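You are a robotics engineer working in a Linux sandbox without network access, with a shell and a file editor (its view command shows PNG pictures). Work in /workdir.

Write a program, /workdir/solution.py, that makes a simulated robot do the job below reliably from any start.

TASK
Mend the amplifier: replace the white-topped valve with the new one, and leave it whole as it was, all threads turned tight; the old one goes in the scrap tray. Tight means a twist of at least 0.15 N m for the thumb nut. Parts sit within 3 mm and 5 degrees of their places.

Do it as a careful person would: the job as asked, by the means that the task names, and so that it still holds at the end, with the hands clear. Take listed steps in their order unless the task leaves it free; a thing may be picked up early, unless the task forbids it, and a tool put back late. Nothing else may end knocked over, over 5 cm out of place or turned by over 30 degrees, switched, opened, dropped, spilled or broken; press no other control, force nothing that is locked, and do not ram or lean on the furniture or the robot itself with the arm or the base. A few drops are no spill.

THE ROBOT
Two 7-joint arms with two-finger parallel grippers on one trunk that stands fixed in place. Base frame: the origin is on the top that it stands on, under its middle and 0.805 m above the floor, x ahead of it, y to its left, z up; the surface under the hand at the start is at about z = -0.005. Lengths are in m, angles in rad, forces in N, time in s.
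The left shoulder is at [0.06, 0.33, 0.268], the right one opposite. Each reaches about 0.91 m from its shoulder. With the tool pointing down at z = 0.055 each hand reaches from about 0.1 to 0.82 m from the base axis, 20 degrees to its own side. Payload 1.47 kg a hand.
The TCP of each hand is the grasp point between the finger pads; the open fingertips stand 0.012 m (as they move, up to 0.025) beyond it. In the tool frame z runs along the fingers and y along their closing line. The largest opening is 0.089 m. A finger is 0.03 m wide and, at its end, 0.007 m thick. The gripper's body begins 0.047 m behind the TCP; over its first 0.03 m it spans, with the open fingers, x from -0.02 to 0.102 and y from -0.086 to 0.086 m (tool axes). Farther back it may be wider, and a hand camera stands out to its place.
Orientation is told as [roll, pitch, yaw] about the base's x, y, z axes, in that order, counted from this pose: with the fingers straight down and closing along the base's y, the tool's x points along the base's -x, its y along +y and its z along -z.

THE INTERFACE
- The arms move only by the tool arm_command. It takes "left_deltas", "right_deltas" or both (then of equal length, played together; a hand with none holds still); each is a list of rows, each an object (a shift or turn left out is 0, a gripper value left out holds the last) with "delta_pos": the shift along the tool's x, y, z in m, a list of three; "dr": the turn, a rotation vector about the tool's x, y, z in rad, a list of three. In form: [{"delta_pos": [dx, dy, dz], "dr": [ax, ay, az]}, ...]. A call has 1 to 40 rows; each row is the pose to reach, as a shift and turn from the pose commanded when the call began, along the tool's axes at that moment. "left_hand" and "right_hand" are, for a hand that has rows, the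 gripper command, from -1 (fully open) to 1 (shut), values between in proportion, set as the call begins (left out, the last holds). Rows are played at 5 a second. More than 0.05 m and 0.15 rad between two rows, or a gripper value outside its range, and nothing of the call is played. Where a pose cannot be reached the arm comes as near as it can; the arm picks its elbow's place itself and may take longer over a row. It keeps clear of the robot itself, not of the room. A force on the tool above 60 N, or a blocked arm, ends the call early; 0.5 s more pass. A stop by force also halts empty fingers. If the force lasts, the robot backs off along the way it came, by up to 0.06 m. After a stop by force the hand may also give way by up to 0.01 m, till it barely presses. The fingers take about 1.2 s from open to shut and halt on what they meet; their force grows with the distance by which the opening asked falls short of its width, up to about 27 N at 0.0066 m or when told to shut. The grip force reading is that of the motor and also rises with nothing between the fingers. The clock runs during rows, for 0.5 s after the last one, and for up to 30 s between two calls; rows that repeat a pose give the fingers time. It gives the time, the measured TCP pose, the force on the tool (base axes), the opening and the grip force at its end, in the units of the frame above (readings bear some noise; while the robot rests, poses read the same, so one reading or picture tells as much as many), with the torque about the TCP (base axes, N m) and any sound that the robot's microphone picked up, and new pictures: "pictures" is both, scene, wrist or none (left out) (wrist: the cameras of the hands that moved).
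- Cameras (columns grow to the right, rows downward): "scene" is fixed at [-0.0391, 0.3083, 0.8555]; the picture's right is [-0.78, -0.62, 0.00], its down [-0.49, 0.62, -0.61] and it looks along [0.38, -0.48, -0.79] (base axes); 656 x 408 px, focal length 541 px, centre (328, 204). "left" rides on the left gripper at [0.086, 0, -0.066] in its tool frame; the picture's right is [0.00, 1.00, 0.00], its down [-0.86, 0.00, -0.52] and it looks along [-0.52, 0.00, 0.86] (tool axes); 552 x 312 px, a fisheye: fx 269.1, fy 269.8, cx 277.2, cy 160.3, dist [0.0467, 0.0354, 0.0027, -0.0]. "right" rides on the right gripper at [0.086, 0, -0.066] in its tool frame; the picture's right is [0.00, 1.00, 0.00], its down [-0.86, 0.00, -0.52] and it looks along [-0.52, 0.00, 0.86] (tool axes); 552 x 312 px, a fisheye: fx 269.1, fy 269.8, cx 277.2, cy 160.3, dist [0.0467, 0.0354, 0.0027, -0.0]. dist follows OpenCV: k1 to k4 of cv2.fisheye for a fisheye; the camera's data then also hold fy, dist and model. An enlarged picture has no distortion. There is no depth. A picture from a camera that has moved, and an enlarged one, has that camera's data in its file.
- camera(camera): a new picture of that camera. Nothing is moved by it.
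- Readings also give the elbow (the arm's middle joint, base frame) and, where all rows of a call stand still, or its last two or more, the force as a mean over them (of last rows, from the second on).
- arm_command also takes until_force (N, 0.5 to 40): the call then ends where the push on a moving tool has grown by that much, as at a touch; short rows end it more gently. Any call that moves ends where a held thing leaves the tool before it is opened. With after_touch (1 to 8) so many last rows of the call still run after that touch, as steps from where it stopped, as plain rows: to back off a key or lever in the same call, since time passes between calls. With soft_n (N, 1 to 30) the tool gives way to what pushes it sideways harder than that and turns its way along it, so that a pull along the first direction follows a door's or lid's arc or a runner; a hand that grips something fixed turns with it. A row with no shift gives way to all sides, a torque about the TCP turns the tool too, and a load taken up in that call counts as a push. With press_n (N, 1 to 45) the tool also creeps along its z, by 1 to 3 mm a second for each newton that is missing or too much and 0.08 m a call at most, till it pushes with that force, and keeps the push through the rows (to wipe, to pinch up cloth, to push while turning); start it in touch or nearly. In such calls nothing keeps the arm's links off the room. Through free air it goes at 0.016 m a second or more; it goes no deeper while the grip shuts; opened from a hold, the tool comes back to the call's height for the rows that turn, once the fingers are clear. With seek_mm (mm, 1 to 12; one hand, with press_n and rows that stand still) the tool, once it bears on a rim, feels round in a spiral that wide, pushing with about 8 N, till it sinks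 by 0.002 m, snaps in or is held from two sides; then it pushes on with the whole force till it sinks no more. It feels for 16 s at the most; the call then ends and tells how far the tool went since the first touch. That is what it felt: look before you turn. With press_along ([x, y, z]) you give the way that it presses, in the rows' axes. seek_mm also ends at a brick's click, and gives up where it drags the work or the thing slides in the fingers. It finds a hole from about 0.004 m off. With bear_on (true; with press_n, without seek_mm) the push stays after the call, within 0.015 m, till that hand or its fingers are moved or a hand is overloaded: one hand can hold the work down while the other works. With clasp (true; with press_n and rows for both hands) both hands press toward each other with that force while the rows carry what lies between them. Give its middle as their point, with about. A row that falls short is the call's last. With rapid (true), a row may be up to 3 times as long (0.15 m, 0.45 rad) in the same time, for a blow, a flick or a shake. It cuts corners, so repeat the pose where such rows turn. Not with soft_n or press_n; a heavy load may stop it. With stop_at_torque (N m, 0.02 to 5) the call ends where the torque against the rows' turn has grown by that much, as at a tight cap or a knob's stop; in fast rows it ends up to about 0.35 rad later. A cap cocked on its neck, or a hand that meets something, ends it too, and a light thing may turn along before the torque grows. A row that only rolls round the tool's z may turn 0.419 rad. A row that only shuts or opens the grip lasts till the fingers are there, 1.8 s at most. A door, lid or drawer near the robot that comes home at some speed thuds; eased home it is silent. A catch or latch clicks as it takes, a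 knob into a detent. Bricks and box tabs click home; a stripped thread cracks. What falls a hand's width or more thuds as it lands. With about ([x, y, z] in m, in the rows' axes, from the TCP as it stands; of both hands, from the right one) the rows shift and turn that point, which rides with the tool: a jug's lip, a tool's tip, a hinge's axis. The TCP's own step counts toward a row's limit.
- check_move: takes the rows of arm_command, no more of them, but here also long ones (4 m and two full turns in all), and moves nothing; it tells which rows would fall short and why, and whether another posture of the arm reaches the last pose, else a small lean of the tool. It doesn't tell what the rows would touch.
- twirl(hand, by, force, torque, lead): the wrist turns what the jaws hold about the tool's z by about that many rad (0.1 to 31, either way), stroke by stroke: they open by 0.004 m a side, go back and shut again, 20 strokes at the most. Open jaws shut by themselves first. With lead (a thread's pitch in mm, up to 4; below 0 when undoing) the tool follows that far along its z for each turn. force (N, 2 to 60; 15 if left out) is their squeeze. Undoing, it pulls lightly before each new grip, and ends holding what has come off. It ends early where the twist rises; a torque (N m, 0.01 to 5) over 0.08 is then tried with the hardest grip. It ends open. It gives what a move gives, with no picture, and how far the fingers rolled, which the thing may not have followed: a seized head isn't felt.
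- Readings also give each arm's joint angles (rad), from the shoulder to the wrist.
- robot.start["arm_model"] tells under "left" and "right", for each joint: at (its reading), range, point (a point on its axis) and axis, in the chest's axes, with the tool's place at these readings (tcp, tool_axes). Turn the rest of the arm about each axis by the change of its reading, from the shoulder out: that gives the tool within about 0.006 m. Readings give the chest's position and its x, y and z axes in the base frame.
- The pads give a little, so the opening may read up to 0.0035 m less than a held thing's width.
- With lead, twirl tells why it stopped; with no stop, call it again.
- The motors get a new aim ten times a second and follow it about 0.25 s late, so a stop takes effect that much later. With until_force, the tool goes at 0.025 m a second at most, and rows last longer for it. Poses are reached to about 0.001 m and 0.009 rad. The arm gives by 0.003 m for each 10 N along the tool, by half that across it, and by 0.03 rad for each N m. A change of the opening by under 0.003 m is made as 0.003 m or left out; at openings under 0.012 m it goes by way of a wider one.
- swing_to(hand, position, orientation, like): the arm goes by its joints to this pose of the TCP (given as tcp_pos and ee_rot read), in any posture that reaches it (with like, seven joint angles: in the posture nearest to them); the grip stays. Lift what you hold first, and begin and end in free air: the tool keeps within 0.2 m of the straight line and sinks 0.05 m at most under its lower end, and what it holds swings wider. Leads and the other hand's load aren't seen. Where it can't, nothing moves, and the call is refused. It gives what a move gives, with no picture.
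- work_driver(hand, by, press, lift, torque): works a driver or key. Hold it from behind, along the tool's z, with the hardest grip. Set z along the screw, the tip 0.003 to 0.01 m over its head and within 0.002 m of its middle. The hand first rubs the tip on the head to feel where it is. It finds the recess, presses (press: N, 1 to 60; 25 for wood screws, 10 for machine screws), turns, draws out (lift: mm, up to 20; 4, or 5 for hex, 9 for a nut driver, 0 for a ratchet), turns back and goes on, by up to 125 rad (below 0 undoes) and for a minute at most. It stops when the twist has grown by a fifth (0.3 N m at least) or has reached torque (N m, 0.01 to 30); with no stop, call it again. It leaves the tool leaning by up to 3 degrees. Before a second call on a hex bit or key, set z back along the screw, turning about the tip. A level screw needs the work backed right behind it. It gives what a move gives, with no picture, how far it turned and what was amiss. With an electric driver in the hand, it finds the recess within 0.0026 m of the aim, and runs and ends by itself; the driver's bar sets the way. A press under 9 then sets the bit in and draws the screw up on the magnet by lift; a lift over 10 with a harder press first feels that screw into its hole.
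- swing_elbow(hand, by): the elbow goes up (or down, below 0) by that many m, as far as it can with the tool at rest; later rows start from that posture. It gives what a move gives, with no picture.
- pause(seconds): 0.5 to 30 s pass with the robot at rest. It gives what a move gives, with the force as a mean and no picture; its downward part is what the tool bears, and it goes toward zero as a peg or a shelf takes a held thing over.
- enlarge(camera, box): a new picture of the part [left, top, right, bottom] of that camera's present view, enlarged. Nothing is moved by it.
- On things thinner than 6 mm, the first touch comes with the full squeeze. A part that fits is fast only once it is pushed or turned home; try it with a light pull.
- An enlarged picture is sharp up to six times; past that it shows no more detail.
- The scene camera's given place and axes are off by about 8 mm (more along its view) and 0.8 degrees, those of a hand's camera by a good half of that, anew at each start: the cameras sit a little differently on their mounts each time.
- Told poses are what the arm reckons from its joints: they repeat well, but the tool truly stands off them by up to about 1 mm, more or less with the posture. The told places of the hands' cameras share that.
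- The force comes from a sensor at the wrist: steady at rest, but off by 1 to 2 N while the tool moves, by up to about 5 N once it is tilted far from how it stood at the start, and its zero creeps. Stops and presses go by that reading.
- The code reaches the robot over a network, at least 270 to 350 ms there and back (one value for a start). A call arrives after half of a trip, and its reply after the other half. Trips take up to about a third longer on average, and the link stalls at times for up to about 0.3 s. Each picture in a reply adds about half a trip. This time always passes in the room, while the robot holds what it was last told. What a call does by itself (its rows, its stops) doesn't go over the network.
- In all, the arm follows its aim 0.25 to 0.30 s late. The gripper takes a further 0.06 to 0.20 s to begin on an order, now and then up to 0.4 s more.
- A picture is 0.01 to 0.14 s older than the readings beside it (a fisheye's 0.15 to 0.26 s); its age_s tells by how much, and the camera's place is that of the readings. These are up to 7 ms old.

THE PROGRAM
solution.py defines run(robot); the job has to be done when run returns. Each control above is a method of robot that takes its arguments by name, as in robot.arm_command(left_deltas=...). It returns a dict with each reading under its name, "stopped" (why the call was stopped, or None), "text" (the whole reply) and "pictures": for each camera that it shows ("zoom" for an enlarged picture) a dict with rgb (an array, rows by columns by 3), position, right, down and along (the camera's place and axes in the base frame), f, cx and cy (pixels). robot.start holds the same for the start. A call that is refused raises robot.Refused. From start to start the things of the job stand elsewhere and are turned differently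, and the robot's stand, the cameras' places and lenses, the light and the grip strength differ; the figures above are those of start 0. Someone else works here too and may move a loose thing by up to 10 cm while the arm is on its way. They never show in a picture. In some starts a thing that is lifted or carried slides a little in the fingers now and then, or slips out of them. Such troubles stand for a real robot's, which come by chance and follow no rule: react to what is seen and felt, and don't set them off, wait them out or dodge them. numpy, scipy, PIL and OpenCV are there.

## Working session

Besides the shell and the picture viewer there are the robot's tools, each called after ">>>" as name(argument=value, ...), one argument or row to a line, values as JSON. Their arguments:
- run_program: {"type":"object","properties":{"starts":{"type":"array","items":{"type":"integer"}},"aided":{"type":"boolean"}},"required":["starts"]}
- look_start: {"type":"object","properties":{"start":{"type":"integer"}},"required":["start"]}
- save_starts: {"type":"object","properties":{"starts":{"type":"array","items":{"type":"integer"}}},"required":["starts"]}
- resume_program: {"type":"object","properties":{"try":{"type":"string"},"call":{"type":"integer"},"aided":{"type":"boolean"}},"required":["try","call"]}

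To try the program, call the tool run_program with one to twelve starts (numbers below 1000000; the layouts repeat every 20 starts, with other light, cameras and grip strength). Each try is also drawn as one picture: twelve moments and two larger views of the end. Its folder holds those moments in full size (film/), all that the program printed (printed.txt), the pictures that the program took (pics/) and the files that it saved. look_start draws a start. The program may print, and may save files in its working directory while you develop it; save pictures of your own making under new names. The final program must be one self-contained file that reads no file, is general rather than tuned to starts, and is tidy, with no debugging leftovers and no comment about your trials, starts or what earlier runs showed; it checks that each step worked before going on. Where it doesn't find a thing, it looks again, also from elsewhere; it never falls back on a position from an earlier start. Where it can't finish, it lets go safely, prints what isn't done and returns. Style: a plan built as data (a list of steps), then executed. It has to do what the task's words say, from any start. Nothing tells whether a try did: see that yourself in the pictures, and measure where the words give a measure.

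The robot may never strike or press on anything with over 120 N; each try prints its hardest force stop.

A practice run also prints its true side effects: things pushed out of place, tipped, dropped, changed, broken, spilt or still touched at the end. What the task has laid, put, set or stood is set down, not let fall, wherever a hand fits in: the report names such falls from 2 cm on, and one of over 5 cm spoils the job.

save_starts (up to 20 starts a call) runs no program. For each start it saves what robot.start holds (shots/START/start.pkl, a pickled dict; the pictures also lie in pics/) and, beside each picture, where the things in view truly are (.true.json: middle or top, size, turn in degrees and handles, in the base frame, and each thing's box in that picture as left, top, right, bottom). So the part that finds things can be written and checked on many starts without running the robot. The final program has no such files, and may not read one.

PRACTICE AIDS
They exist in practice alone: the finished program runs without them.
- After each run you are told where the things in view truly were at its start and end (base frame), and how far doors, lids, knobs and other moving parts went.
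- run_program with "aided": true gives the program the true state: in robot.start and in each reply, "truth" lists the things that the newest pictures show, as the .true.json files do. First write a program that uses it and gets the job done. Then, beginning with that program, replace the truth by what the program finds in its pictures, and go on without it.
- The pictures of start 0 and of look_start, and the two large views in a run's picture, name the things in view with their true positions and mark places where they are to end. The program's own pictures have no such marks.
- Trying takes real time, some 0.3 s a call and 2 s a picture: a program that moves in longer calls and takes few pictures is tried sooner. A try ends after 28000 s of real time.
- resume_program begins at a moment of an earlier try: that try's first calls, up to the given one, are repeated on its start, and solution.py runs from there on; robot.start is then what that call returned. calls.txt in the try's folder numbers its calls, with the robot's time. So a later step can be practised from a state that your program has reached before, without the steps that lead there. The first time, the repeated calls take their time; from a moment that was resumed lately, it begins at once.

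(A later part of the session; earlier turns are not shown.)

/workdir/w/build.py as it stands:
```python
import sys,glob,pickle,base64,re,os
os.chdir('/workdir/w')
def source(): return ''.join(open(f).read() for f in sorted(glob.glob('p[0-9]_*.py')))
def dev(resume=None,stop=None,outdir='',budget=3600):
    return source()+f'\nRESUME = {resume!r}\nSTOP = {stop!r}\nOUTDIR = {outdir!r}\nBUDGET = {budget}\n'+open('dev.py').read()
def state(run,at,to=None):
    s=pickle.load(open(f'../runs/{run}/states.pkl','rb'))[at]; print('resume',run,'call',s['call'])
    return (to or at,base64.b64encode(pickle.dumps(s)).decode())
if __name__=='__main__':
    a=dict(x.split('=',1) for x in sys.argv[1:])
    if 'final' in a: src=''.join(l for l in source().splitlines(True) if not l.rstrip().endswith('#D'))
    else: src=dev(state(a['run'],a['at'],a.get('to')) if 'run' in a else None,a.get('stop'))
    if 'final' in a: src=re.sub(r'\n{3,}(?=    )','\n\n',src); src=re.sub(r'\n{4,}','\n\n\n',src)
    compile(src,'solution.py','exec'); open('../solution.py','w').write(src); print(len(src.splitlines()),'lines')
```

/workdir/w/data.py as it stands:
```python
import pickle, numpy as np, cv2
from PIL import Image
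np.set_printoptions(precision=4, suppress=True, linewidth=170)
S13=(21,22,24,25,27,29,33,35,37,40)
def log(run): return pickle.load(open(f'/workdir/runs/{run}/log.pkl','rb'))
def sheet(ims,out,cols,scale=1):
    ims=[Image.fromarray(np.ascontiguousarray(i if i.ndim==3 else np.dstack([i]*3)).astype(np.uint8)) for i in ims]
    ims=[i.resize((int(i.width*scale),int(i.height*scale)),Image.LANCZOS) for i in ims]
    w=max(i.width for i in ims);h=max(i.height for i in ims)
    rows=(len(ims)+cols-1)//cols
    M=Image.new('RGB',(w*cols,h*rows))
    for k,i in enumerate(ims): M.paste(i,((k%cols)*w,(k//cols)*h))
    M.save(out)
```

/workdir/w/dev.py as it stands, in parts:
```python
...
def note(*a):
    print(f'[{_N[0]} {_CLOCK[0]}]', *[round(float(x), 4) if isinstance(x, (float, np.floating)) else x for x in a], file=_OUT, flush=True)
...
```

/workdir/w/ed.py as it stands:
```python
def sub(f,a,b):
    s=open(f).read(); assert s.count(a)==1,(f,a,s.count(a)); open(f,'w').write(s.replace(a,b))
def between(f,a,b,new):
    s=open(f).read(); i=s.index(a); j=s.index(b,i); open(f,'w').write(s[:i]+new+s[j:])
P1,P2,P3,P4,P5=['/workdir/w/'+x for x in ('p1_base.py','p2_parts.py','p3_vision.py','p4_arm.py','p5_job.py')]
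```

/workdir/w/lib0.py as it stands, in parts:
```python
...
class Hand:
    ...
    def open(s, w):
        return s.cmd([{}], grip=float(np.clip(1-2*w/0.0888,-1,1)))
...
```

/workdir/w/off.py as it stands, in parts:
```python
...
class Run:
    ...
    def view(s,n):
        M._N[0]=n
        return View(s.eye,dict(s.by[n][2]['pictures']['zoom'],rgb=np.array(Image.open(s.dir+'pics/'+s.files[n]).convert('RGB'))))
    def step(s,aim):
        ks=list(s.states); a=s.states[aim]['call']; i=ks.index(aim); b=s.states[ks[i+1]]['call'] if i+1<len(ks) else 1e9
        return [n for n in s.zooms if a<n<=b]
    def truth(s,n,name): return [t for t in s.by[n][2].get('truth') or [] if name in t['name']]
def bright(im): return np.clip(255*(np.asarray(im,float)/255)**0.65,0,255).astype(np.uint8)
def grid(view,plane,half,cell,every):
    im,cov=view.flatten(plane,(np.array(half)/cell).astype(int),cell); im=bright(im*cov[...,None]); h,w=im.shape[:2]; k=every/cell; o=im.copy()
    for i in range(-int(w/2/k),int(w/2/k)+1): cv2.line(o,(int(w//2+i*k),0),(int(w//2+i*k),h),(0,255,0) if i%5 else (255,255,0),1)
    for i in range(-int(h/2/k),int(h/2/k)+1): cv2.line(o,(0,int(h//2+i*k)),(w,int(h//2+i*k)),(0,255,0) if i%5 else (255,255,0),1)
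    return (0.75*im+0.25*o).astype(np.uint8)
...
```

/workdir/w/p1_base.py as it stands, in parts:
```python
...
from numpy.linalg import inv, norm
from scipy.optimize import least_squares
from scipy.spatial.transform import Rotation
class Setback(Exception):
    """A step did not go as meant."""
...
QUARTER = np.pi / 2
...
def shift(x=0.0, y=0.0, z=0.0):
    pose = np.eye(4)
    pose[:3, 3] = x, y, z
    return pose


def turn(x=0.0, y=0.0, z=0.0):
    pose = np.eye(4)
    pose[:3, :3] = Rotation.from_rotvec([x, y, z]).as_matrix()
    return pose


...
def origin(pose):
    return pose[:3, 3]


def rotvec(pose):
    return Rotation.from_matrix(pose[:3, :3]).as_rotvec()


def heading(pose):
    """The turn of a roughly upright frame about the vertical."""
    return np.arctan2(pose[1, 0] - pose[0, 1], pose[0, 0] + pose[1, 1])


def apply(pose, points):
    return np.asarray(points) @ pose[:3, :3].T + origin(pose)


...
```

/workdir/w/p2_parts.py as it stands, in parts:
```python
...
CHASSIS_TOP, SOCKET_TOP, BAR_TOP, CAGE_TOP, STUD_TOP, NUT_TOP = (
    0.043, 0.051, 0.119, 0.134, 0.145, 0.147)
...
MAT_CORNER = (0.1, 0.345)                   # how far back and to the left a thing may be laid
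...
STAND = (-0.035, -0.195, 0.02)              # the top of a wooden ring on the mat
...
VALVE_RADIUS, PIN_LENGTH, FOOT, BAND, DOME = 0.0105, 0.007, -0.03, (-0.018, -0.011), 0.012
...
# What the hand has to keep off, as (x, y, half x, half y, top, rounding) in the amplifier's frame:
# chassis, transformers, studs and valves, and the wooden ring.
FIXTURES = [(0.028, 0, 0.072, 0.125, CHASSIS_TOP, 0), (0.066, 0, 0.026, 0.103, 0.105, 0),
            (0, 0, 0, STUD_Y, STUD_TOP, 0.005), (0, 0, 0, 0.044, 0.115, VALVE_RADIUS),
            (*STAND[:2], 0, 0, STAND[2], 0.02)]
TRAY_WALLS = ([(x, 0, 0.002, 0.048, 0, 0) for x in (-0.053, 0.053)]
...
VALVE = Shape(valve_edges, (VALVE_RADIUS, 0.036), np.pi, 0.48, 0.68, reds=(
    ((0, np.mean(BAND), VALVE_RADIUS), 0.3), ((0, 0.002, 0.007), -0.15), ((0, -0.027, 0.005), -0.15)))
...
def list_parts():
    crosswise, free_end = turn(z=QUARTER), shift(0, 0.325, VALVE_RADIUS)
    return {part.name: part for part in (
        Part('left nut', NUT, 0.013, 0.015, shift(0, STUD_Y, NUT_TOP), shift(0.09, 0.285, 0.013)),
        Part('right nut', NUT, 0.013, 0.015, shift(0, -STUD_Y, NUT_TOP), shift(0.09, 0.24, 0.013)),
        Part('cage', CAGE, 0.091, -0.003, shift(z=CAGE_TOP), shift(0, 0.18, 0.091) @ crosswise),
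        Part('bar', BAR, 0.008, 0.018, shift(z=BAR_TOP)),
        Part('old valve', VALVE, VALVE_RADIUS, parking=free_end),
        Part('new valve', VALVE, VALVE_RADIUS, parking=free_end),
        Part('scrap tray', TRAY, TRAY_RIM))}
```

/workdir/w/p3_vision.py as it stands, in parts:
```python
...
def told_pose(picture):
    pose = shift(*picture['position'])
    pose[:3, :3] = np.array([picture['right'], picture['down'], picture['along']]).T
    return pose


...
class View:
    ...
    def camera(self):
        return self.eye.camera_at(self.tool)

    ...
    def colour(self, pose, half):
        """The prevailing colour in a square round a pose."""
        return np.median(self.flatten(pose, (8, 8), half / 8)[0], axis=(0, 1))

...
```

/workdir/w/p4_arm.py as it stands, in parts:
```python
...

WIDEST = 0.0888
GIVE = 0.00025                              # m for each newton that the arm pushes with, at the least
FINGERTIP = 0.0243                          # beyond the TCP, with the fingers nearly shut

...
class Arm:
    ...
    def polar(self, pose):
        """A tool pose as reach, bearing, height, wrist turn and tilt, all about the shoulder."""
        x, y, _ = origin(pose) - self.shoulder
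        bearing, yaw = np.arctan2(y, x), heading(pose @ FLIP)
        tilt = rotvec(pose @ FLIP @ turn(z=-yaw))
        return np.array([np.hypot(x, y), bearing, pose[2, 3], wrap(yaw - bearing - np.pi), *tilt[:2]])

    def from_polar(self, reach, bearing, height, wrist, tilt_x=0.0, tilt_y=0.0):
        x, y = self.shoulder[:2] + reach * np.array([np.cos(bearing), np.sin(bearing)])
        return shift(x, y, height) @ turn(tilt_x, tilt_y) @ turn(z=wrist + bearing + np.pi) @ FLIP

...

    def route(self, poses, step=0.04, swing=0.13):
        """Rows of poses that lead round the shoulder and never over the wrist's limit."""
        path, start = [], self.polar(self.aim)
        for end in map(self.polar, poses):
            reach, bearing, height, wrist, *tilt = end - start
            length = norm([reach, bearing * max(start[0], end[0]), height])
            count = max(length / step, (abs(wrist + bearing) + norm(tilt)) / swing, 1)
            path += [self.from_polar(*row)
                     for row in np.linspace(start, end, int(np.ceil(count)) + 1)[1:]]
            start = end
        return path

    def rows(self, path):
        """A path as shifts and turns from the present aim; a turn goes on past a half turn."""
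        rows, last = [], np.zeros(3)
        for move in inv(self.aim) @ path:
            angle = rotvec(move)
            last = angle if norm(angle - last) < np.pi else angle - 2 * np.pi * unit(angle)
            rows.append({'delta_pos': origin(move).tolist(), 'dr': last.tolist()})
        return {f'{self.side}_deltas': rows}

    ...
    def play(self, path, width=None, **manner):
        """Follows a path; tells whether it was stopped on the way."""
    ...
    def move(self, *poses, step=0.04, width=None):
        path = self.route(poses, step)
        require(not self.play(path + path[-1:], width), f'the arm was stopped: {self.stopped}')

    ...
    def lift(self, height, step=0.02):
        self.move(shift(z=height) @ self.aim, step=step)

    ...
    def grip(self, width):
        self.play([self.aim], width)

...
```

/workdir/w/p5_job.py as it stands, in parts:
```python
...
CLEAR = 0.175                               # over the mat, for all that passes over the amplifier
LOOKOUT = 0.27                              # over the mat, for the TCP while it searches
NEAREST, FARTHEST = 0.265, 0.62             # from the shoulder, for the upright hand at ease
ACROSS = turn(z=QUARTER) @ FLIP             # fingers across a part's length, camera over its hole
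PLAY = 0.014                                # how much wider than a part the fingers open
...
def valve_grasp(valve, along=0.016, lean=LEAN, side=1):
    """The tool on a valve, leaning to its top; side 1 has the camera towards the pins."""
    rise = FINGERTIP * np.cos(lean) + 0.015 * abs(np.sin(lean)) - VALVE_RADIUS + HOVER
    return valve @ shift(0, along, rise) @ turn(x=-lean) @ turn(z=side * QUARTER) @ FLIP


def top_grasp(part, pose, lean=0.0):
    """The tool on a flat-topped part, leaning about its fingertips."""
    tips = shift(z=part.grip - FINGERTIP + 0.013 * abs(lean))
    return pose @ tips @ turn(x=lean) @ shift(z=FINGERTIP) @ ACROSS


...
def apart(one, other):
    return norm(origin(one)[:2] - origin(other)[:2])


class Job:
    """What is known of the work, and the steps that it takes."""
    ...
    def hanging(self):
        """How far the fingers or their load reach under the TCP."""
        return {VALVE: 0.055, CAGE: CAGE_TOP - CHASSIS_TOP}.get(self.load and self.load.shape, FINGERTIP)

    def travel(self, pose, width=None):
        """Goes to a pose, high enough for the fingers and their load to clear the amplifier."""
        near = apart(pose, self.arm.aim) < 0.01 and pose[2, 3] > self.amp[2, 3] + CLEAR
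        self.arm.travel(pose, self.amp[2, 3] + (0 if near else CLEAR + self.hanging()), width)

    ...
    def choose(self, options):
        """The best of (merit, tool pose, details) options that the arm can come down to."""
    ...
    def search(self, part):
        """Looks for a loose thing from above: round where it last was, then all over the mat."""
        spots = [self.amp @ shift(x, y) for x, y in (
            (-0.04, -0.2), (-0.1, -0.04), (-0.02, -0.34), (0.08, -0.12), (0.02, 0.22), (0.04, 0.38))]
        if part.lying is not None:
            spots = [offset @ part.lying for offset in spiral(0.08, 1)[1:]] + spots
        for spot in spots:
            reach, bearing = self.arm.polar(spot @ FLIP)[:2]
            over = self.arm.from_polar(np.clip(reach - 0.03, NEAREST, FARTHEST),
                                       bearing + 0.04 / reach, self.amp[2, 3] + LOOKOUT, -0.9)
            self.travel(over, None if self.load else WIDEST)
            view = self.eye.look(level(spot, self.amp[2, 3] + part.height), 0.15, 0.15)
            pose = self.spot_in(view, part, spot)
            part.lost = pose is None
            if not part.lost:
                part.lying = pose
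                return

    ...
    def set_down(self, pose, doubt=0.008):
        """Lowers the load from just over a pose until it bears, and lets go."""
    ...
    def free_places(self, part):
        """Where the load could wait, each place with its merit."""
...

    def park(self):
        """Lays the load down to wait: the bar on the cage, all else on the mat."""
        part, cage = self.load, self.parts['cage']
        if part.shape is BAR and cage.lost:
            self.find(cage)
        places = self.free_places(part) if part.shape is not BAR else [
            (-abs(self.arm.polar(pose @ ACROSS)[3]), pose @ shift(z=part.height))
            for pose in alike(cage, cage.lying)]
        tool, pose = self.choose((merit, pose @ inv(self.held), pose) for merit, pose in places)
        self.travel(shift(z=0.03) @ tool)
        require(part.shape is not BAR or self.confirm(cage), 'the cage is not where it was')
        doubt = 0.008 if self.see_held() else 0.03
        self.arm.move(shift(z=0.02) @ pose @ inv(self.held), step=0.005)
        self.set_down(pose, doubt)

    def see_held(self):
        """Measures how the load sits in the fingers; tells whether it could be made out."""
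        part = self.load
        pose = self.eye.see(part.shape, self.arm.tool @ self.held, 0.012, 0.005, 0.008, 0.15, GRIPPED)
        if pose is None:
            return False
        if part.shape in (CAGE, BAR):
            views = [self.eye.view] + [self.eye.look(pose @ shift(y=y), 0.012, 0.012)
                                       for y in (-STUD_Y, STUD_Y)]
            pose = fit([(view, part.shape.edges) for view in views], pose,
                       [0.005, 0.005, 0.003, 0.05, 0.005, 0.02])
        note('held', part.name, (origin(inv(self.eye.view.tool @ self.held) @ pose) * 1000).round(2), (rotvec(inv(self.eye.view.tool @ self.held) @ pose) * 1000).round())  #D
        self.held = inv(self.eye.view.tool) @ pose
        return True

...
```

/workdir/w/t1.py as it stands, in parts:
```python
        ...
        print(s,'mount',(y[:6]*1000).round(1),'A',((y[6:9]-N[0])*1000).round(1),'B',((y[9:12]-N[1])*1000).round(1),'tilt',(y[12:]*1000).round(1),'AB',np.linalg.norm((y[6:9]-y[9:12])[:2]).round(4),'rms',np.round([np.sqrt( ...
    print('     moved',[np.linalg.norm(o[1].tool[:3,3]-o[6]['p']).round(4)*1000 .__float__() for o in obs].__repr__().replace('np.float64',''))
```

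```bash
cd /workdir && for d in runs/01[3-9]*; do if grep -q "left the tool" $d/notes.txt; then echo "== $d"; grep -h "] amp " $d/notes.txt | sed -n 3p; grep -B3 -m1 "left the tool" $d/notes.txt | cut -c1-60,170-330; fi; done
```

```text
== runs/015_start120
[67 162.3]    . l [0.3068 0.1443 0.1786] e [ 0.5  0.9 -1.4] 
[67 162.3] pull 1.9 [ 2.   2.6 -0.5]
[68 164.3]    . l [0.3066 0.1433 0.1978] e [ 0.3 -0.1 -0.2] l_force': 5} 
[69 169.2]    . l [0.3902 0.2876 0.2726] e [-10.9 -60.9 221.heard: thud', 'stopped in row 21 (left hand): the held thing left the tool; the commanded pose is now the measured one']
== runs/019_start120
[32 61.9] amp [0.309  0.0621 0.1509] -0.0042 0.0036 span 0.1637
[426 886.9]    . l [0.4006 0.301  0.031 ] e [-1.3 -0.3 -0.7]
[427 888.1]    . l [0.4007 0.3014 0.031 ] e [-1.4 -0.1 -0.7]
[428 889.7]    . l [0.4008 0.3015 0.031 ] e [-1.3 -0.  -0.7]
[429 891.9]    . l [0.4016 0.3015 0.056 ] e [-0.5 -0.  -0.7]ed in row 6 (left hand): the held thing left the tool; the commanded pose is now the measured one']
== runs/019_start145
[32 65.6] amp [0.3071 0.1363 0.1462] -0.1049 -0.001 span 0.1638
[78 188.1]    . l [0.3159 0.2179 0.1884] e [ 0.1 -0.1  0.3] orce': 5} 
[79 188.1] check every row is in reach
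[79 188.1] chose 0.008 [ 0.3751  0.2158  0.027  -1.8915  0. 
[80 194.0]    . l [0.4155 0.3652 0.1977] e [-10.9 -45.2  54.heard: thud', 'stopped in row 24 (left hand): the held thing left the tool; the commanded pose is now the measured one']
== runs/019_start149
[32 61.5] amp [0.3233 0.0841 0.1546] 0.0448 0.0077 span 0.1636
[187 411.4]    . l [0.323  0.0846 0.1893] e [-0.6  0.1  0.8]l_force': 12} 
[188 411.4] check every row is in reach
[188 411.4] chose -0.2899 [ 0.2735 -0.2418  0.1233  0.2899 -
[189 413.9]    . l [0.3386 0.1761 0.2075] e [ 13.  -88.5  54  ['stopped in row 8 (left hand): the held thing left the tool; the commanded pose is now the measured one']grep: runs/013_start21/notes.txt: No such file or directory
grep: runs/013_start22/notes.txt: No such file or directory
grep: runs/013_start24/notes.txt: No such file or directory
grep: runs/013_start25/notes.txt: No such file or directory
grep: runs/013_start27/notes.txt: No such file or directory
grep: runs/013_start29/notes.txt: No such file or directory
grep: runs/013_start33/notes.txt: No such file or directory
grep: runs/013_start35/notes.txt: No such file or directory
grep: runs/013_start37/notes.txt: No such file or directory
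grep: runs/013_start40/notes.txt: No such file or directory
```

```bash
cd /workdir && cat > /tmp/a.py <<'E'
import sys; sys.path.insert(0,'/workdir/w')
from off import *
r=Run('019_start149')
ns=[n for n in r.zooms if n>189][:3]
r2=Run('019_start142')
ns2=[n for n in r2.zooms if n>365][:3]
print(ns,ns2)
for n in ns: print(r.truth(n,'keeper'))
for n in ns2: print(r2.truth(n,'keeper'))
sheet([bright(r.view(n).rgb) for n in ns[:2]]+[bright(r2.view(n).rgb) for n in ns2[:2]],'/tmp/s.png',2,1.0)
print(r.view(ns[0]).rgb.shape)
E
python3 /tmp/a.py
```

```text
[194, 195, 196] [367, 368, 369]
[{'name': 'keeper bar', 'centre': [0.338, 0.14, 0.062], 'size': [0.18, 0.022, 0.008], 'yaw': -79.0, 'tilt': 90, 'foot_top_z': [0.051, 0.073]}]
[{'name': 'keeper bar', 'centre': [0.338, 0.14, 0.062], 'size': [0.18, 0.022, 0.008], 'yaw': -79.0, 'tilt': 90, 'foot_top_z': [0.051, 0.073]}]
[{'name': 'keeper bar', 'centre': [0.338, 0.14, 0.062], 'size': [0.18, 0.022, 0.008], 'yaw': -79.0, 'tilt': 90, 'foot_top_z': [0.051, 0.073]}]
[]
[]
[]
(552, 552, 3)
```

View /tmp/s.png

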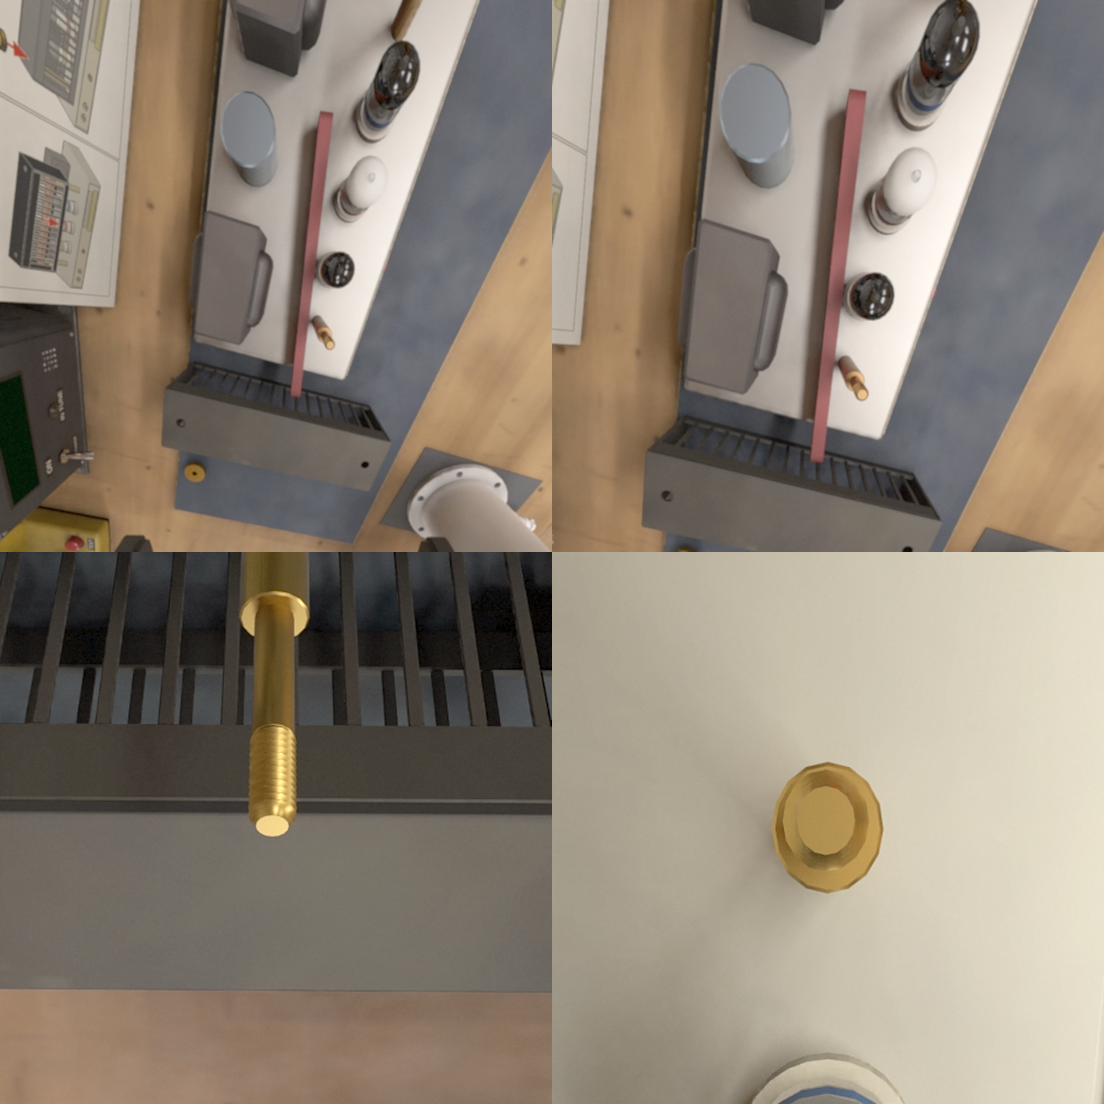

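```bash
cd /workdir/w && mkdir -p bak && cp p?_*.py dev.py bak/ && cat > /tmp/e.py <<'E'
import sys; sys.path.insert(0,'/workdir/w')
from ed import *
between(P4,'    def route(self','    def rows(self','''    def route(self, poses, step=0.04, swing=0.13):
        """Rows of poses that lead straight on, but round the shoulder and short of the wrist's limit."""
        path = []
        for start, end in zip([self.aim, *poses], poses):
            fine = np.linspace(self.polar(start), self.polar(end), 100)
            x, y, _ = (np.linspace(origin(start), origin(end), 100) - self.shoulder).T
            fine[:, 0] = np.maximum(np.hypot(x, y), np.minimum(fine[:, 0], NEAREST))
            fine[:, 1] = np.arctan2(y, x)
            reach, bearing, height, wrist, *tilt = np.diff(fine, axis=0).T
            length = norm([reach, bearing * fine[1:, 0], height], axis=0)
            angle = abs(wrist + bearing) + norm(tilt, axis=0)
            count = np.r_[0, np.cumsum(np.maximum(length / step, angle / swing) + 1e-9)]
            marks = np.linspace(0, count[-1], max(1, int(count[-1] + 0.99)) + 1)[1:]
            path += [self.from_polar(*row) for row in interp1d(count, fine, axis=0)(marks)]
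        return path

''')
sub(P1,'from scipy.optimize','from scipy.interpolate import interp1d\nfrom scipy.optimize')
sub(P5,"NEAREST, FARTHEST = 0.265, 0.62             # from the shoulder, for the upright hand at ease\n","")
sub(P4,"WIDEST = 0.0888\n","WIDEST = 0.0888\nNEAREST, FARTHEST = 0.265, 0.62             # from the shoulder, for the upright hand at ease\n")
sub(P2,"""# chassis, transformers, studs and valves, and the wooden ring.""","""# chassis, transformers, studs and valves, the wooden ring, and the shelf with all that is under it.""")
sub(P2,"(*STAND[:2], 0, 0, STAND[2], 0.02)]","(*STAND[:2], 0, 0, STAND[2], 0.02), (0.39, 0, 0.2, 1, 1, 0)]")
sub(P2,"shift(0, 0.325, VALVE_RADIUS)","shift(0.02, 0.34, VALVE_RADIUS)")
sub(P2,"shift(0.09, 0.285, 0.013)","shift(0.095, 0.24, 0.013)")
sub(P2,"shift(0.09, 0.24, 0.013)","shift(0.045, 0.24, 0.013)")
sub(P2,"shift(z=BAR_TOP)),","shift(z=BAR_TOP), shift(0.02, 0.282, 0.008) @ crosswise),")
sub(P5,"""            self.travel(over, None if self.load else WIDEST)
""","""            behind = max(0, (inv(self.amp) @ over)[0, 3] - MAT_CORNER[0])
            self.travel(shift(-behind) @ over, None if self.load else WIDEST)
""")
between(P5,'    def park(self):','    def see_held','''    def park(self):
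        """Lays the load down on the mat to wait."""
        tool, pose = self.choose((merit, pose @ inv(self.held), pose)
                                 for merit, pose in self.free_places(self.load))
        self.travel(shift(z=0.03) @ tool)
        doubt = 0.008 if self.see_held() else 0.03
        self.arm.move(shift(z=0.02) @ pose @ inv(self.held), step=0.005)
        self.set_down(pose, doubt)

''')
E
python3 /tmp/e.py
cat >> dev.py <<'E'

# ---- test drops: DROP = {part name: [which carried travel]}, LEAVE: do not recover
_travel = Job.travel; _DROPPED = {}
class _Left(Exception): pass
def _report(job, name):
    r = job.eye.robot.camera(camera='left')
    key = {'cage': 'valve cage', 'bar': 'keeper', 'old valve': 'white', 'new valve': 'new valve'}.get(name, 'nut')
    for t in r.get('truth') or []:
        if key in t['name']: note('DROP', name, 'amp frame', apply(inv(job.amp), t['centre']).round(3), t.get('yaw'), 'tilt', t.get('tilt'), t.get('foot_top_z'))
def _dropping(job, pose, width=None):
    part = job.load
    if part and apart(pose, job.arm.aim) > 0.05:
        _DROPPED[part.name] = _DROPPED.get(part.name, 0) + 1
        seed = int(abs(job.eye.lens['f']) * 1000) + SALT
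        plan = DROP[seed % len(DROP)] if DROP else {}
        if plan.get(part.name) == _DROPPED[part.name]:
            rng = np.random.default_rng(seed + len(part.name))
            height = job.amp[2, 3] + CLEAR + job.hanging()
            up, over = [shift(z=max(0, height - end[2, 3])) @ end for end in (job.arm.aim, pose)]
            path = job.arm.route([up, over], 0.01, 0.05); share = rng.uniform(*SHARE)
            job.arm.play(path[:1 + int(share * len(path))]); job.arm.grip(WIDEST); job.eye.robot.pause(seconds=2)
            note('DROP', part.name, 'share', share, 'at', origin(inv(job.amp) @ job.arm.tool).round(3))
            here = job.arm.aim; job.arm.lift(0.07); _report(job, part.name)
            if LEAVE: raise _Left
            job.arm.move(shift(z=0.03) @ here); job.arm.grip(0)
            raise Setback('test drop')
    _travel(job, pose, width)
Job.travel = _dropping
_attempt = attempt
def attempt(robot, aim, *actions):
    try: return _attempt(robot, aim, *actions)
    except _Left:
        job = actions[-1].args[0]; job.load.lying = job.amp @ job.load.parking; job.load = None; job.take_stock = lambda: None
        return True
E
python3 - <<'E'
import sys; sys.path.insert(0,'/workdir/w')
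from ed import *
B='/workdir/w/build.py'
sub(B,"def dev(resume=None,stop=None,outdir='',budget=3600):","def dev(resume=None,stop=None,outdir='',budget=4500,drop='[]',leave=0,salt=0,share='(0,1)'):")
sub(B,"BUDGET = {budget}\\n'","BUDGET = {budget}\\nDROP = {drop}\\nLEAVE = {leave}\\nSALT = {salt}\\nSHARE = {share}\\n'")
sub(B,"a.get('stop'))","a.get('stop'),**{k:a[k] for k in ('drop','leave','salt','share') if k in a})")
E
cd /workdir && cat > /tmp/a.py <<'E'
import sys; sys.path.insert(0,'/workdir/w')
from off import *
import pickle
class R: pass
r=R(); r.start=pickle.load(open('/workdir/shots/0/start.pkl','rb'))
j=Job(r); a=j.arm
a.aim=shift(0.3,0.1,0.2)@ACROSS
for goal in (shift(0.31,0.45,0.2)@turn(z=QUARTER)@ACROSS, a.aim, shift(z=0.0025)@a.aim, shift(0.25,-0.25,0.2)@turn(x=0.5)@ACROSS):
    p=a.route([goal]); q=[a.aim]+p
    print(len(p), np.abs(p[-1]-goal).max(), max(norm(origin(x)-origin(y)) for x,y in zip(q,p)), max(norm(rotvec(inv(x)@y)) for x,y in zip(q,p)))
    print(np.array([origin(x) for x in p])[::3])
print(len(a.route([shift(z=0.008)@a.aim],0.0005)))
for ax,ay,yaw in ((0.3,0.02,0.1),(0.3,0.12,-0.1),(0.3,0.06,0),(0.36,0.14,0)):
  j=Job(r); j.amp=shift(ax,ay,0.004)@turn(z=yaw); out=[]
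  for n in ('left nut','right nut','cage','bar','new valve'):
    p=j.parts[n]; j.held=inv(top_grasp(p,shift())) if p.shape is not VALVE else inv(valve_grasp(shift(),0,0,1))
    m,pose=max(j.free_places(p),key=lambda x:x[0]); p.lying=pose; out.append((n,round(m,4),origin(inv(j.amp)@pose)[:2].round(3).tolist(), round(j.arm.polar(pose@inv(j.held))[3],2)))
  print(out)
E
python3 /tmp/a.py | sed 's/np.float64//g'
```

```text
13 1.2246467991473535e-16 0.03532805873673774 0.12083048679082385
[[0.301  0.1353 0.2   ]
 [0.3037 0.2245 0.2   ]
 [0.3231 0.2975 0.2   ]
 [0.3215 0.3737 0.2   ]
 [0.31   0.45   0.2   ]]
1 2.220446049250313e-16 6.206335383118183e-17 2.220446049250313e-16
[[0.3 0.1 0.2]]
1 2.220446049250313e-16 0.0025000000000000022 2.220446049250313e-16
[[0.3    0.1    0.2025]]
9 5.551115123125783e-17 0.039307954999837684 0.06568222573673446
[[ 0.2944  0.0611  0.2   ]
 [ 0.2778 -0.0555  0.2   ]
 [ 0.2611 -0.1722  0.2   ]]
16
[('left nut', (0.0075), [0.085, 0.24], (-1.26)), ('right nut', (0.0071), [0.035, 0.225], (-1.15)), ('cage', (0.0055), [0.01, 0.18], (0.61)), ('bar', (-0.0057), [0.05, 0.267], (0.25)), ('new valve', (0.006), [0.06, 0.34], (-1.6))]
[('left nut', (0.0075), [0.085, 0.24], (-1.73)), ('right nut', (0.0075), [0.035, 0.24], (-1.75)), ('cage', (0.0075), [0.01, 0.18], (0.02)), ('bar', (0.0072), [0.02, 0.297], (-0.38)), ('new valve', (-0.0092), [0.02, 0.34], (-2.08))]
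[('left nut', (0.0075), [0.085, 0.24], (-1.48)), ('right nut', (0.0075), [0.035, 0.24], (-1.46)), ('cage', (0.0075), [0.01, 0.18], (0.35)), ('bar', (0.0071), [0.03, 0.297], (-0.1)), ('new valve', (-0.0092), [0.02, 0.34], (-1.83))]
[('left nut', (0.0075), [0.085, 0.24], (-1.7)), ('right nut', (0.0075), [0.035, 0.24], (-1.72)), ('cage', (0.008), [0.0, 0.18], (0.03)), ('bar', (0.0072), [0.02, 0.297], (-0.32)), ('new valve', (-0.0054), [-0.08, 0.34], (-2.17))]
```

```bash
cd /workdir && cat > /tmp/a.py <<'E'
import json,glob,numpy as np
from collections import defaultdict
D=defaultdict(list)
for s in range(20):
    T={}
    for f in glob.glob(f'shots/{s}/pics/*.true.json'):
        d=json.load(open(f)); d=d if isinstance(d,list) else d.get('things',d)
        for t in d: T.setdefault(t['name'],t)
    if 'valve cage' not in T: continue
    c=T['valve cage']; o=np.array(c['centre']); a=np.radians((c['yaw']+180)%180-90)
    R=np.array([[np.cos(a),np.sin(a)],[-np.sin(a),np.cos(a)]])
    D['AMP'].append([o[0],o[1],np.degrees(a),0,0,0])
    for n,t in T.items():
        if 'centre' in t: D[n].append([*(R@(np.array(t['centre'])-o)[:2]),t['centre'][2],*t['size']])
np.set_printoptions(precision=3,suppress=True,linewidth=200)
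for n,v in D.items():
    v=np.array(v)
    if n=='AMP' or (abs(v[:,1]).min()<0.7 and abs(v[:,0]).min()<0.4 and v[0,2]<0.3): print(n.ljust(24),len(v),v[:,:3].min(0),v[:,:3].max(0),v[0,3:])
print(np.array(D['new valve'])[:,:2].T)
E
python3 /tmp/a.py
```

```text
Traceback (most recent call last):
  File "/tmp/a.py", line 14, in <module>
    if 'centre' in t: D[n].append([*(R@(np.array(t['centre'])-o)[:2]),t['centre'][2],*t['size']])
                                                                                      ~^^^^^^^^
KeyError: 'size'
```

```bash
cd /workdir && sed -i "s/\*t\['size'\]/*t.get('size',[0,0,0])/" /tmp/a.py && python3 /tmp/a.py
```

```text
AMP                      19 [ 0.288  0.005 -7.   ] [0.357 0.173 7.   ] [0. 0. 0.]
valve cage               19 [0.    0.    0.088] [0.    0.    0.097] [0.194 0.054 0.091]
preamp valve             15 [-0.001  0.043  0.071] [0.    0.044 0.081] [0.021 0.021 0.056]
mains valve              13 [-0.001 -0.045  0.076] [ 0.    -0.043  0.085] [0.021 0.021 0.065]
new valve                19 [-0.132 -0.257  0.01 ] [0.04  0.006 0.019] [0.021 0.021 0.07 ]
thumb nut                19 [-0.001  0.081  0.14 ] [0.001 0.083 0.151] [0.023 0.023 0.013]
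white-topped valve       15 [ 0.    -0.001  0.078] [0.    0.    0.088] [0.021 0.021 0.07 ]
amplifier                17 [ 0.029 -0.001  0.072] [0.03  0.001 0.081] [0.25  0.14  0.145]
amplifier leaflet        17 [ 0.23  -0.141  0.134] [ 0.286 -0.088  0.143] [0.42  0.145 0.287]
amplifier board          16 [-0.016 -0.011  0.005] [-0.014 -0.009  0.013] [0.74  0.26  0.029]
bench tuner switch       11 [0.205 0.273 0.035] [0.21  0.277 0.044] [0. 0. 0.]
open wax tin             10 [ 0.091 -0.441  0.   ] [ 0.1   -0.439  0.006] [0.11  0.107 0.02 ]
polishing cloth          2 [ 0.259 -0.429 -0.006] [ 0.264 -0.427 -0.001] [0. 0. 0.]
battery tester test button 2 [0.227 0.42  0.036] [0.231 0.423 0.041] [0. 0. 0.]
felt polishing block     5 [-0.068 -0.441  0.009] [-0.061 -0.439  0.012] [0.065 0.045 0.036]
battery tester           1 [0.267 0.459 0.065] [0.267 0.459 0.065] [0.115 0.13  0.13 ]
[[-0.127 -0.02   0.025 -0.132 -0.102 -0.065  0.04  -0.108 -0.08  -0.09  -0.129 -0.076  0.    -0.101 -0.01  -0.128 -0.126 -0.101 -0.067]
 [-0.056 -0.167 -0.161 -0.202 -0.155 -0.257 -0.19  -0.094 -0.191 -0.099 -0.164 -0.078 -0.174  0.006 -0.166 -0.057 -0.221 -0.029 -0.081]]
```

```bash
cd /workdir && cat > /tmp/a.py <<'E'
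import sys; sys.path.insert(0,'/workdir/w')
from off import *
ims=[]
for name in ('019_start149','019_start142'):
    r=Run(name)
    c=[(origin(inv(r.amp)@told_pose(r.by[n][2]['pictures']['zoom']))[1],-r.by[n][2]['pictures']['zoom']['f'],n) for n in r.zooms]
    c=[(round(a,2),b,n) for a,b,n in c]
    n=max(c)[2]; v=r.view(n); print(max(c))
    ims+= [bright(v.rgb), cv2.resize(grid(v,r.amp@shift(0,0.35,-0.009),(0.3,0.3),0.0011,0.1),(552,552))]
sheet(ims,'/tmp/s.png',2,0.9)
E
python3 /tmp/a.py
```

```text
(np.float64(0.37), -338.4, 287)
(np.float64(0.38), -304.1, 714)
```

View /tmp/s.png

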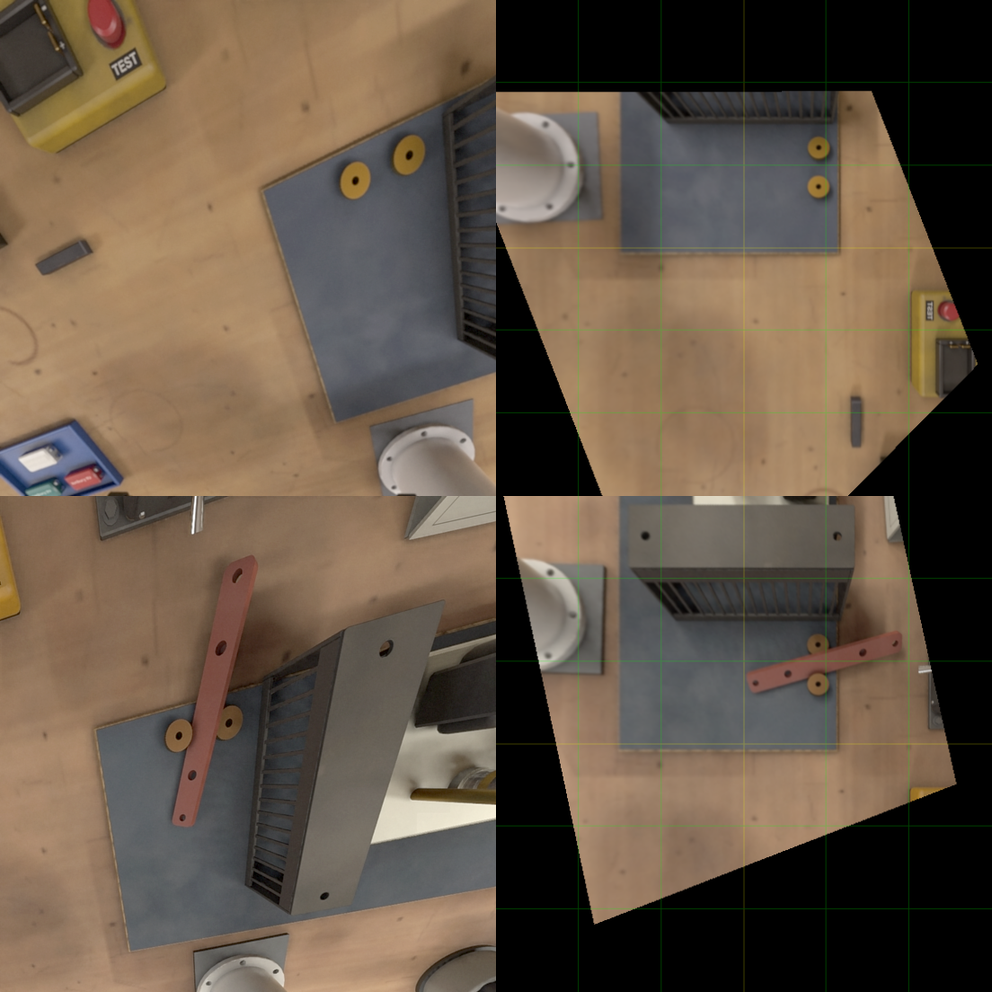

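```bash
cd /workdir && cat > /tmp/a.py <<'E'
import sys; sys.path.insert(0,'/workdir/w')
from off import *
import glob
seen=set()
for d in sorted(glob.glob('/workdir/runs/01[4-9]*'))[::-1]:
    name=d.split('/')[-1]
    if name[4:] in seen: continue
    try:
        r=Run(name); ns=r.step('take the bar off')
        n=[int(l[1:].split()[0]) for l in open(d+'/notes.txt') if 'see (0.011, 0.09)' in l][0]
    except Exception as e: continue
    seen.add(name[4:])
    b=r.view(n).colour(r.amp@shift(0,0.02,BAR_TOP),0.008)
    v=r.view(ns[0]); w=v.colour(r.amp@shift(0.15,0.3,-0.009),0.02); nut=v.colour(r.amp@shift(0.09,0.285,0.013),0.008)
    f=lambda c: f'{c.round()} g/r {c[1]/c[0]:.2f} b/g {c[2]/c[1]:.2f} hue {(c[1]-c[2])/(c[0]-c[2]):.2f}'
    print(name,'bar',f(b),'| wood',f(w))
E
python3 /tmp/a.py
```

```text
019_start155 bar [132.  65.  57.] g/r 0.49 b/g 0.89 hue 0.10 | wood [95. 70. 46.] g/r 0.73 b/g 0.66 hue 0.48
019_start150 bar [95. 39. 39.] g/r 0.41 b/g 1.00 hue 0.00 | wood [101.  67.  39.] g/r 0.66 b/g 0.59 hue 0.45
019_start149 bar [132.  65.  65.] g/r 0.50 b/g 0.99 hue 0.01 | wood [139.  97.  60.] g/r 0.70 b/g 0.62 hue 0.47
019_start148 bar [119.  59.  27.] g/r 0.49 b/g 0.45 hue 0.35 | wood [89. 74. 45.] g/r 0.83 b/g 0.61 hue 0.65
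019_start145 bar [90. 43. 38.] g/r 0.48 b/g 0.89 hue 0.09 | wood [94. 69. 45.] g/r 0.74 b/g 0.64 hue 0.50
019_start142 bar [122.  63.  51.] g/r 0.52 b/g 0.80 hue 0.17 | wood [121.  85.  59.] g/r 0.71 b/g 0.69 hue 0.43
019_start121 bar [81. 40. 34.] g/r 0.50 b/g 0.85 hue 0.13 | wood [103.  79.  43.] g/r 0.77 b/g 0.54 hue 0.60
019_start120 bar [129.  59.  50.] g/r 0.45 b/g 0.85 hue 0.11 | wood [107.  83.  50.] g/r 0.78 b/g 0.60 hue 0.58
018_start151 bar [112.  60.  34.] g/r 0.54 b/g 0.57 hue 0.33 | wood [100.  79.  54.] g/r 0.79 b/g 0.68 hue 0.55
018_start134 bar [134.  65.  36.] g/r 0.49 b/g 0.55 hue 0.30 | wood [112.  77.  44.] g/r 0.69 b/g 0.57 hue 0.48
017_start132 bar [78. 36. 18.] g/r 0.46 b/g 0.49 hue 0.30 | wood [56. 49. 46.] g/r 0.88 b/g 0.94 hue 0.31
017_start127 bar [132.  45.  34.] g/r 0.34 b/g 0.75 hue 0.12 | wood [64. 49. 46.] g/r 0.77 b/g 0.93 hue 0.20
017_start126 bar [119.  53.  51.] g/r 0.44 b/g 0.96 hue 0.03 | wood [76. 68. 67.] g/r 0.88 b/g 0.99 hue 0.10
```

```bash
cd /workdir && cat > /tmp/a.py <<'E'
import sys; sys.path.insert(0,'/workdir/w')
from off import *
ims=[]
for name in ('019_start150','019_start155','019_start148','019_start121','019_start120','018_start134','018_start151','017_start126','017_start127','017_start132'):
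    r=Run(name); st=r.log[0][2]; m=st['arm_model']['left']
    a=r.states['plug the new valve in']['call']
    c=[(x['left_tcp_pos'][2],x['n']) for n,k,x in r.log if a<x['n']<a+25 and 'left_tcp_pos' in x]
    x=r.by[min(c)[1]][2]; T=shift(*st['chest position']); P=[]
    for q,at,p,ax in zip(x['left_joint angles'],m['at'],m['point'],m['axis']):
        P.append(apply(inv(r.amp)@T,p)); T=T@shift(*p)@turn(*np.array(ax)*(q-at))@shift(*-np.array(p))
    print(name,origin(r.amp),apply(inv(r.amp)@T,m['tcp']).round(3),'j7',P[6].round(3),'j6',P[5].round(3),'j4',P[3].round(3))
    n=r.step('take the bar off')[0]; v=r.view(n)
    ims.append(bright(np.array(Image.open(r.dir+'film/00_0s.png').convert('RGB'))))
E
python3 /tmp/a.py; python3 - <<'E'
import sys; sys.path.insert(0,'/workdir/w')
from off import *
import glob
from collections import defaultdict
D=defaultdict(dict)
for d in sorted(glob.glob('/workdir/runs/01[7-9]*')):
    r=Run(d.split('/')[-1])
    for n,k,x in r.log:
        for t in x.get('truth') or []:
            if 'centre' in t:
                p=apply(inv(r.amp),t['centre'])
                if 0.37<p[1]<0.9 and p[2]<0.3 and abs(p[0])<0.35: D[t['name']][d]=[*p,*t.get('size',[0,0,0]),t.get('yaw',0)-np.degrees(heading(r.amp))]
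for n,v in D.items():
    v=np.array(list(v.values())); print(n,len(v),v[:,:3].min(0).round(3),v[:,:3].max(0).round(3),v[0,3:])
E
```

```text
019_start150 [0.3411 0.1648 0.003 ] [-0.001  0.346  0.025] j7 [-0.002  0.479  0.095] j6 [-0.077  0.558  0.152] j4 [-0.401  0.436  0.212]
019_start155 [ 0.3413  0.0041 -0.0003] [-0.001  0.341  0.024] j7 [-0.001  0.474  0.094] j6 [-0.008  0.524  0.206] j4 [-0.101  0.343  0.493]
019_start148 [0.3182 0.1046 0.0015] [0.031 0.336 0.024] j7 [0.031 0.469 0.095] j6 [0.024 0.519 0.207] j4 [-0.06   0.338  0.496]
019_start121 [0.3354 0.0242 0.0044] [0.001 0.341 0.025] j7 [-0.001  0.474  0.095] j6 [-0.024  0.525  0.205] j4 [-0.171  0.397  0.497]
019_start120 [0.3096 0.0626 0.0036] [0.008 0.335 0.025] j7 [0.008 0.468 0.095] j6 [0.001 0.518 0.207] j4 [-0.089  0.348  0.501]
018_start134 [0.3208 0.0551 0.0014] [0.019 0.351 0.025] j7 [0.018 0.484 0.095] j6 [0.012 0.535 0.207] j4 [-0.075  0.364  0.502]
018_start151 [0.2991 0.0761 0.0018] [0.04  0.35  0.025] j7 [0.04  0.482 0.095] j6 [-0.025  0.549  0.175] j4 [-0.307  0.531  0.383]
017_start126 [0.3146 0.0538 0.0036] [0.026 0.343 0.025] j7 [0.025 0.475 0.095] j6 [-0.023  0.533  0.193] j4 [-0.245  0.51   0.464]
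017_start127 [0.3229 0.1006 0.0052] [0.014 0.339 0.026] j7 [0.014 0.472 0.096] j6 [-0.061  0.551  0.154] j4 [-0.394  0.508  0.258]
017_start132 [0.3337 0.1215 0.0059] [0.001 0.343 0.025] j7 [0.002 0.475 0.095] j6 [-0.006  0.526  0.207] j4 [-0.095  0.291  0.452]
battery tester test button 23 [0.226 0.42  0.032] [0.231 0.423 0.034] [0.     0.     0.     0.3379]
battery tester 16 [0.261 0.458 0.056] [0.266 0.461 0.057] [  0.115    0.13     0.13   -89.6621]
nut blank 16 [ 0.13   0.558 -0.004] [ 0.136  0.561 -0.002] [  0.055    0.011    0.012  -89.6621]
height gauge switch 16 [0.254 0.628 0.108] [0.26  0.631 0.11 ] [0.     0.     0.     0.3379]
nine-volt battery 12 [-0.101  0.713  0.003] [-0.048  0.749  0.005] [  0.048    0.026    0.017  -89.6621]
height gauge slider 12 [0.246 0.679 0.108] [0.253 0.68  0.11 ] [0.     0.     0.     0.3379]
battery tray 3 [-0.076  0.75  -0.001] [-0.074  0.75  -0.001] [  0.15     0.11     0.016  -90.1598]
strings drawer 6 [-0.22   0.386 -0.138] [-0.217  0.391 -0.136] [ 0.     0.     0.    -4.968]
```

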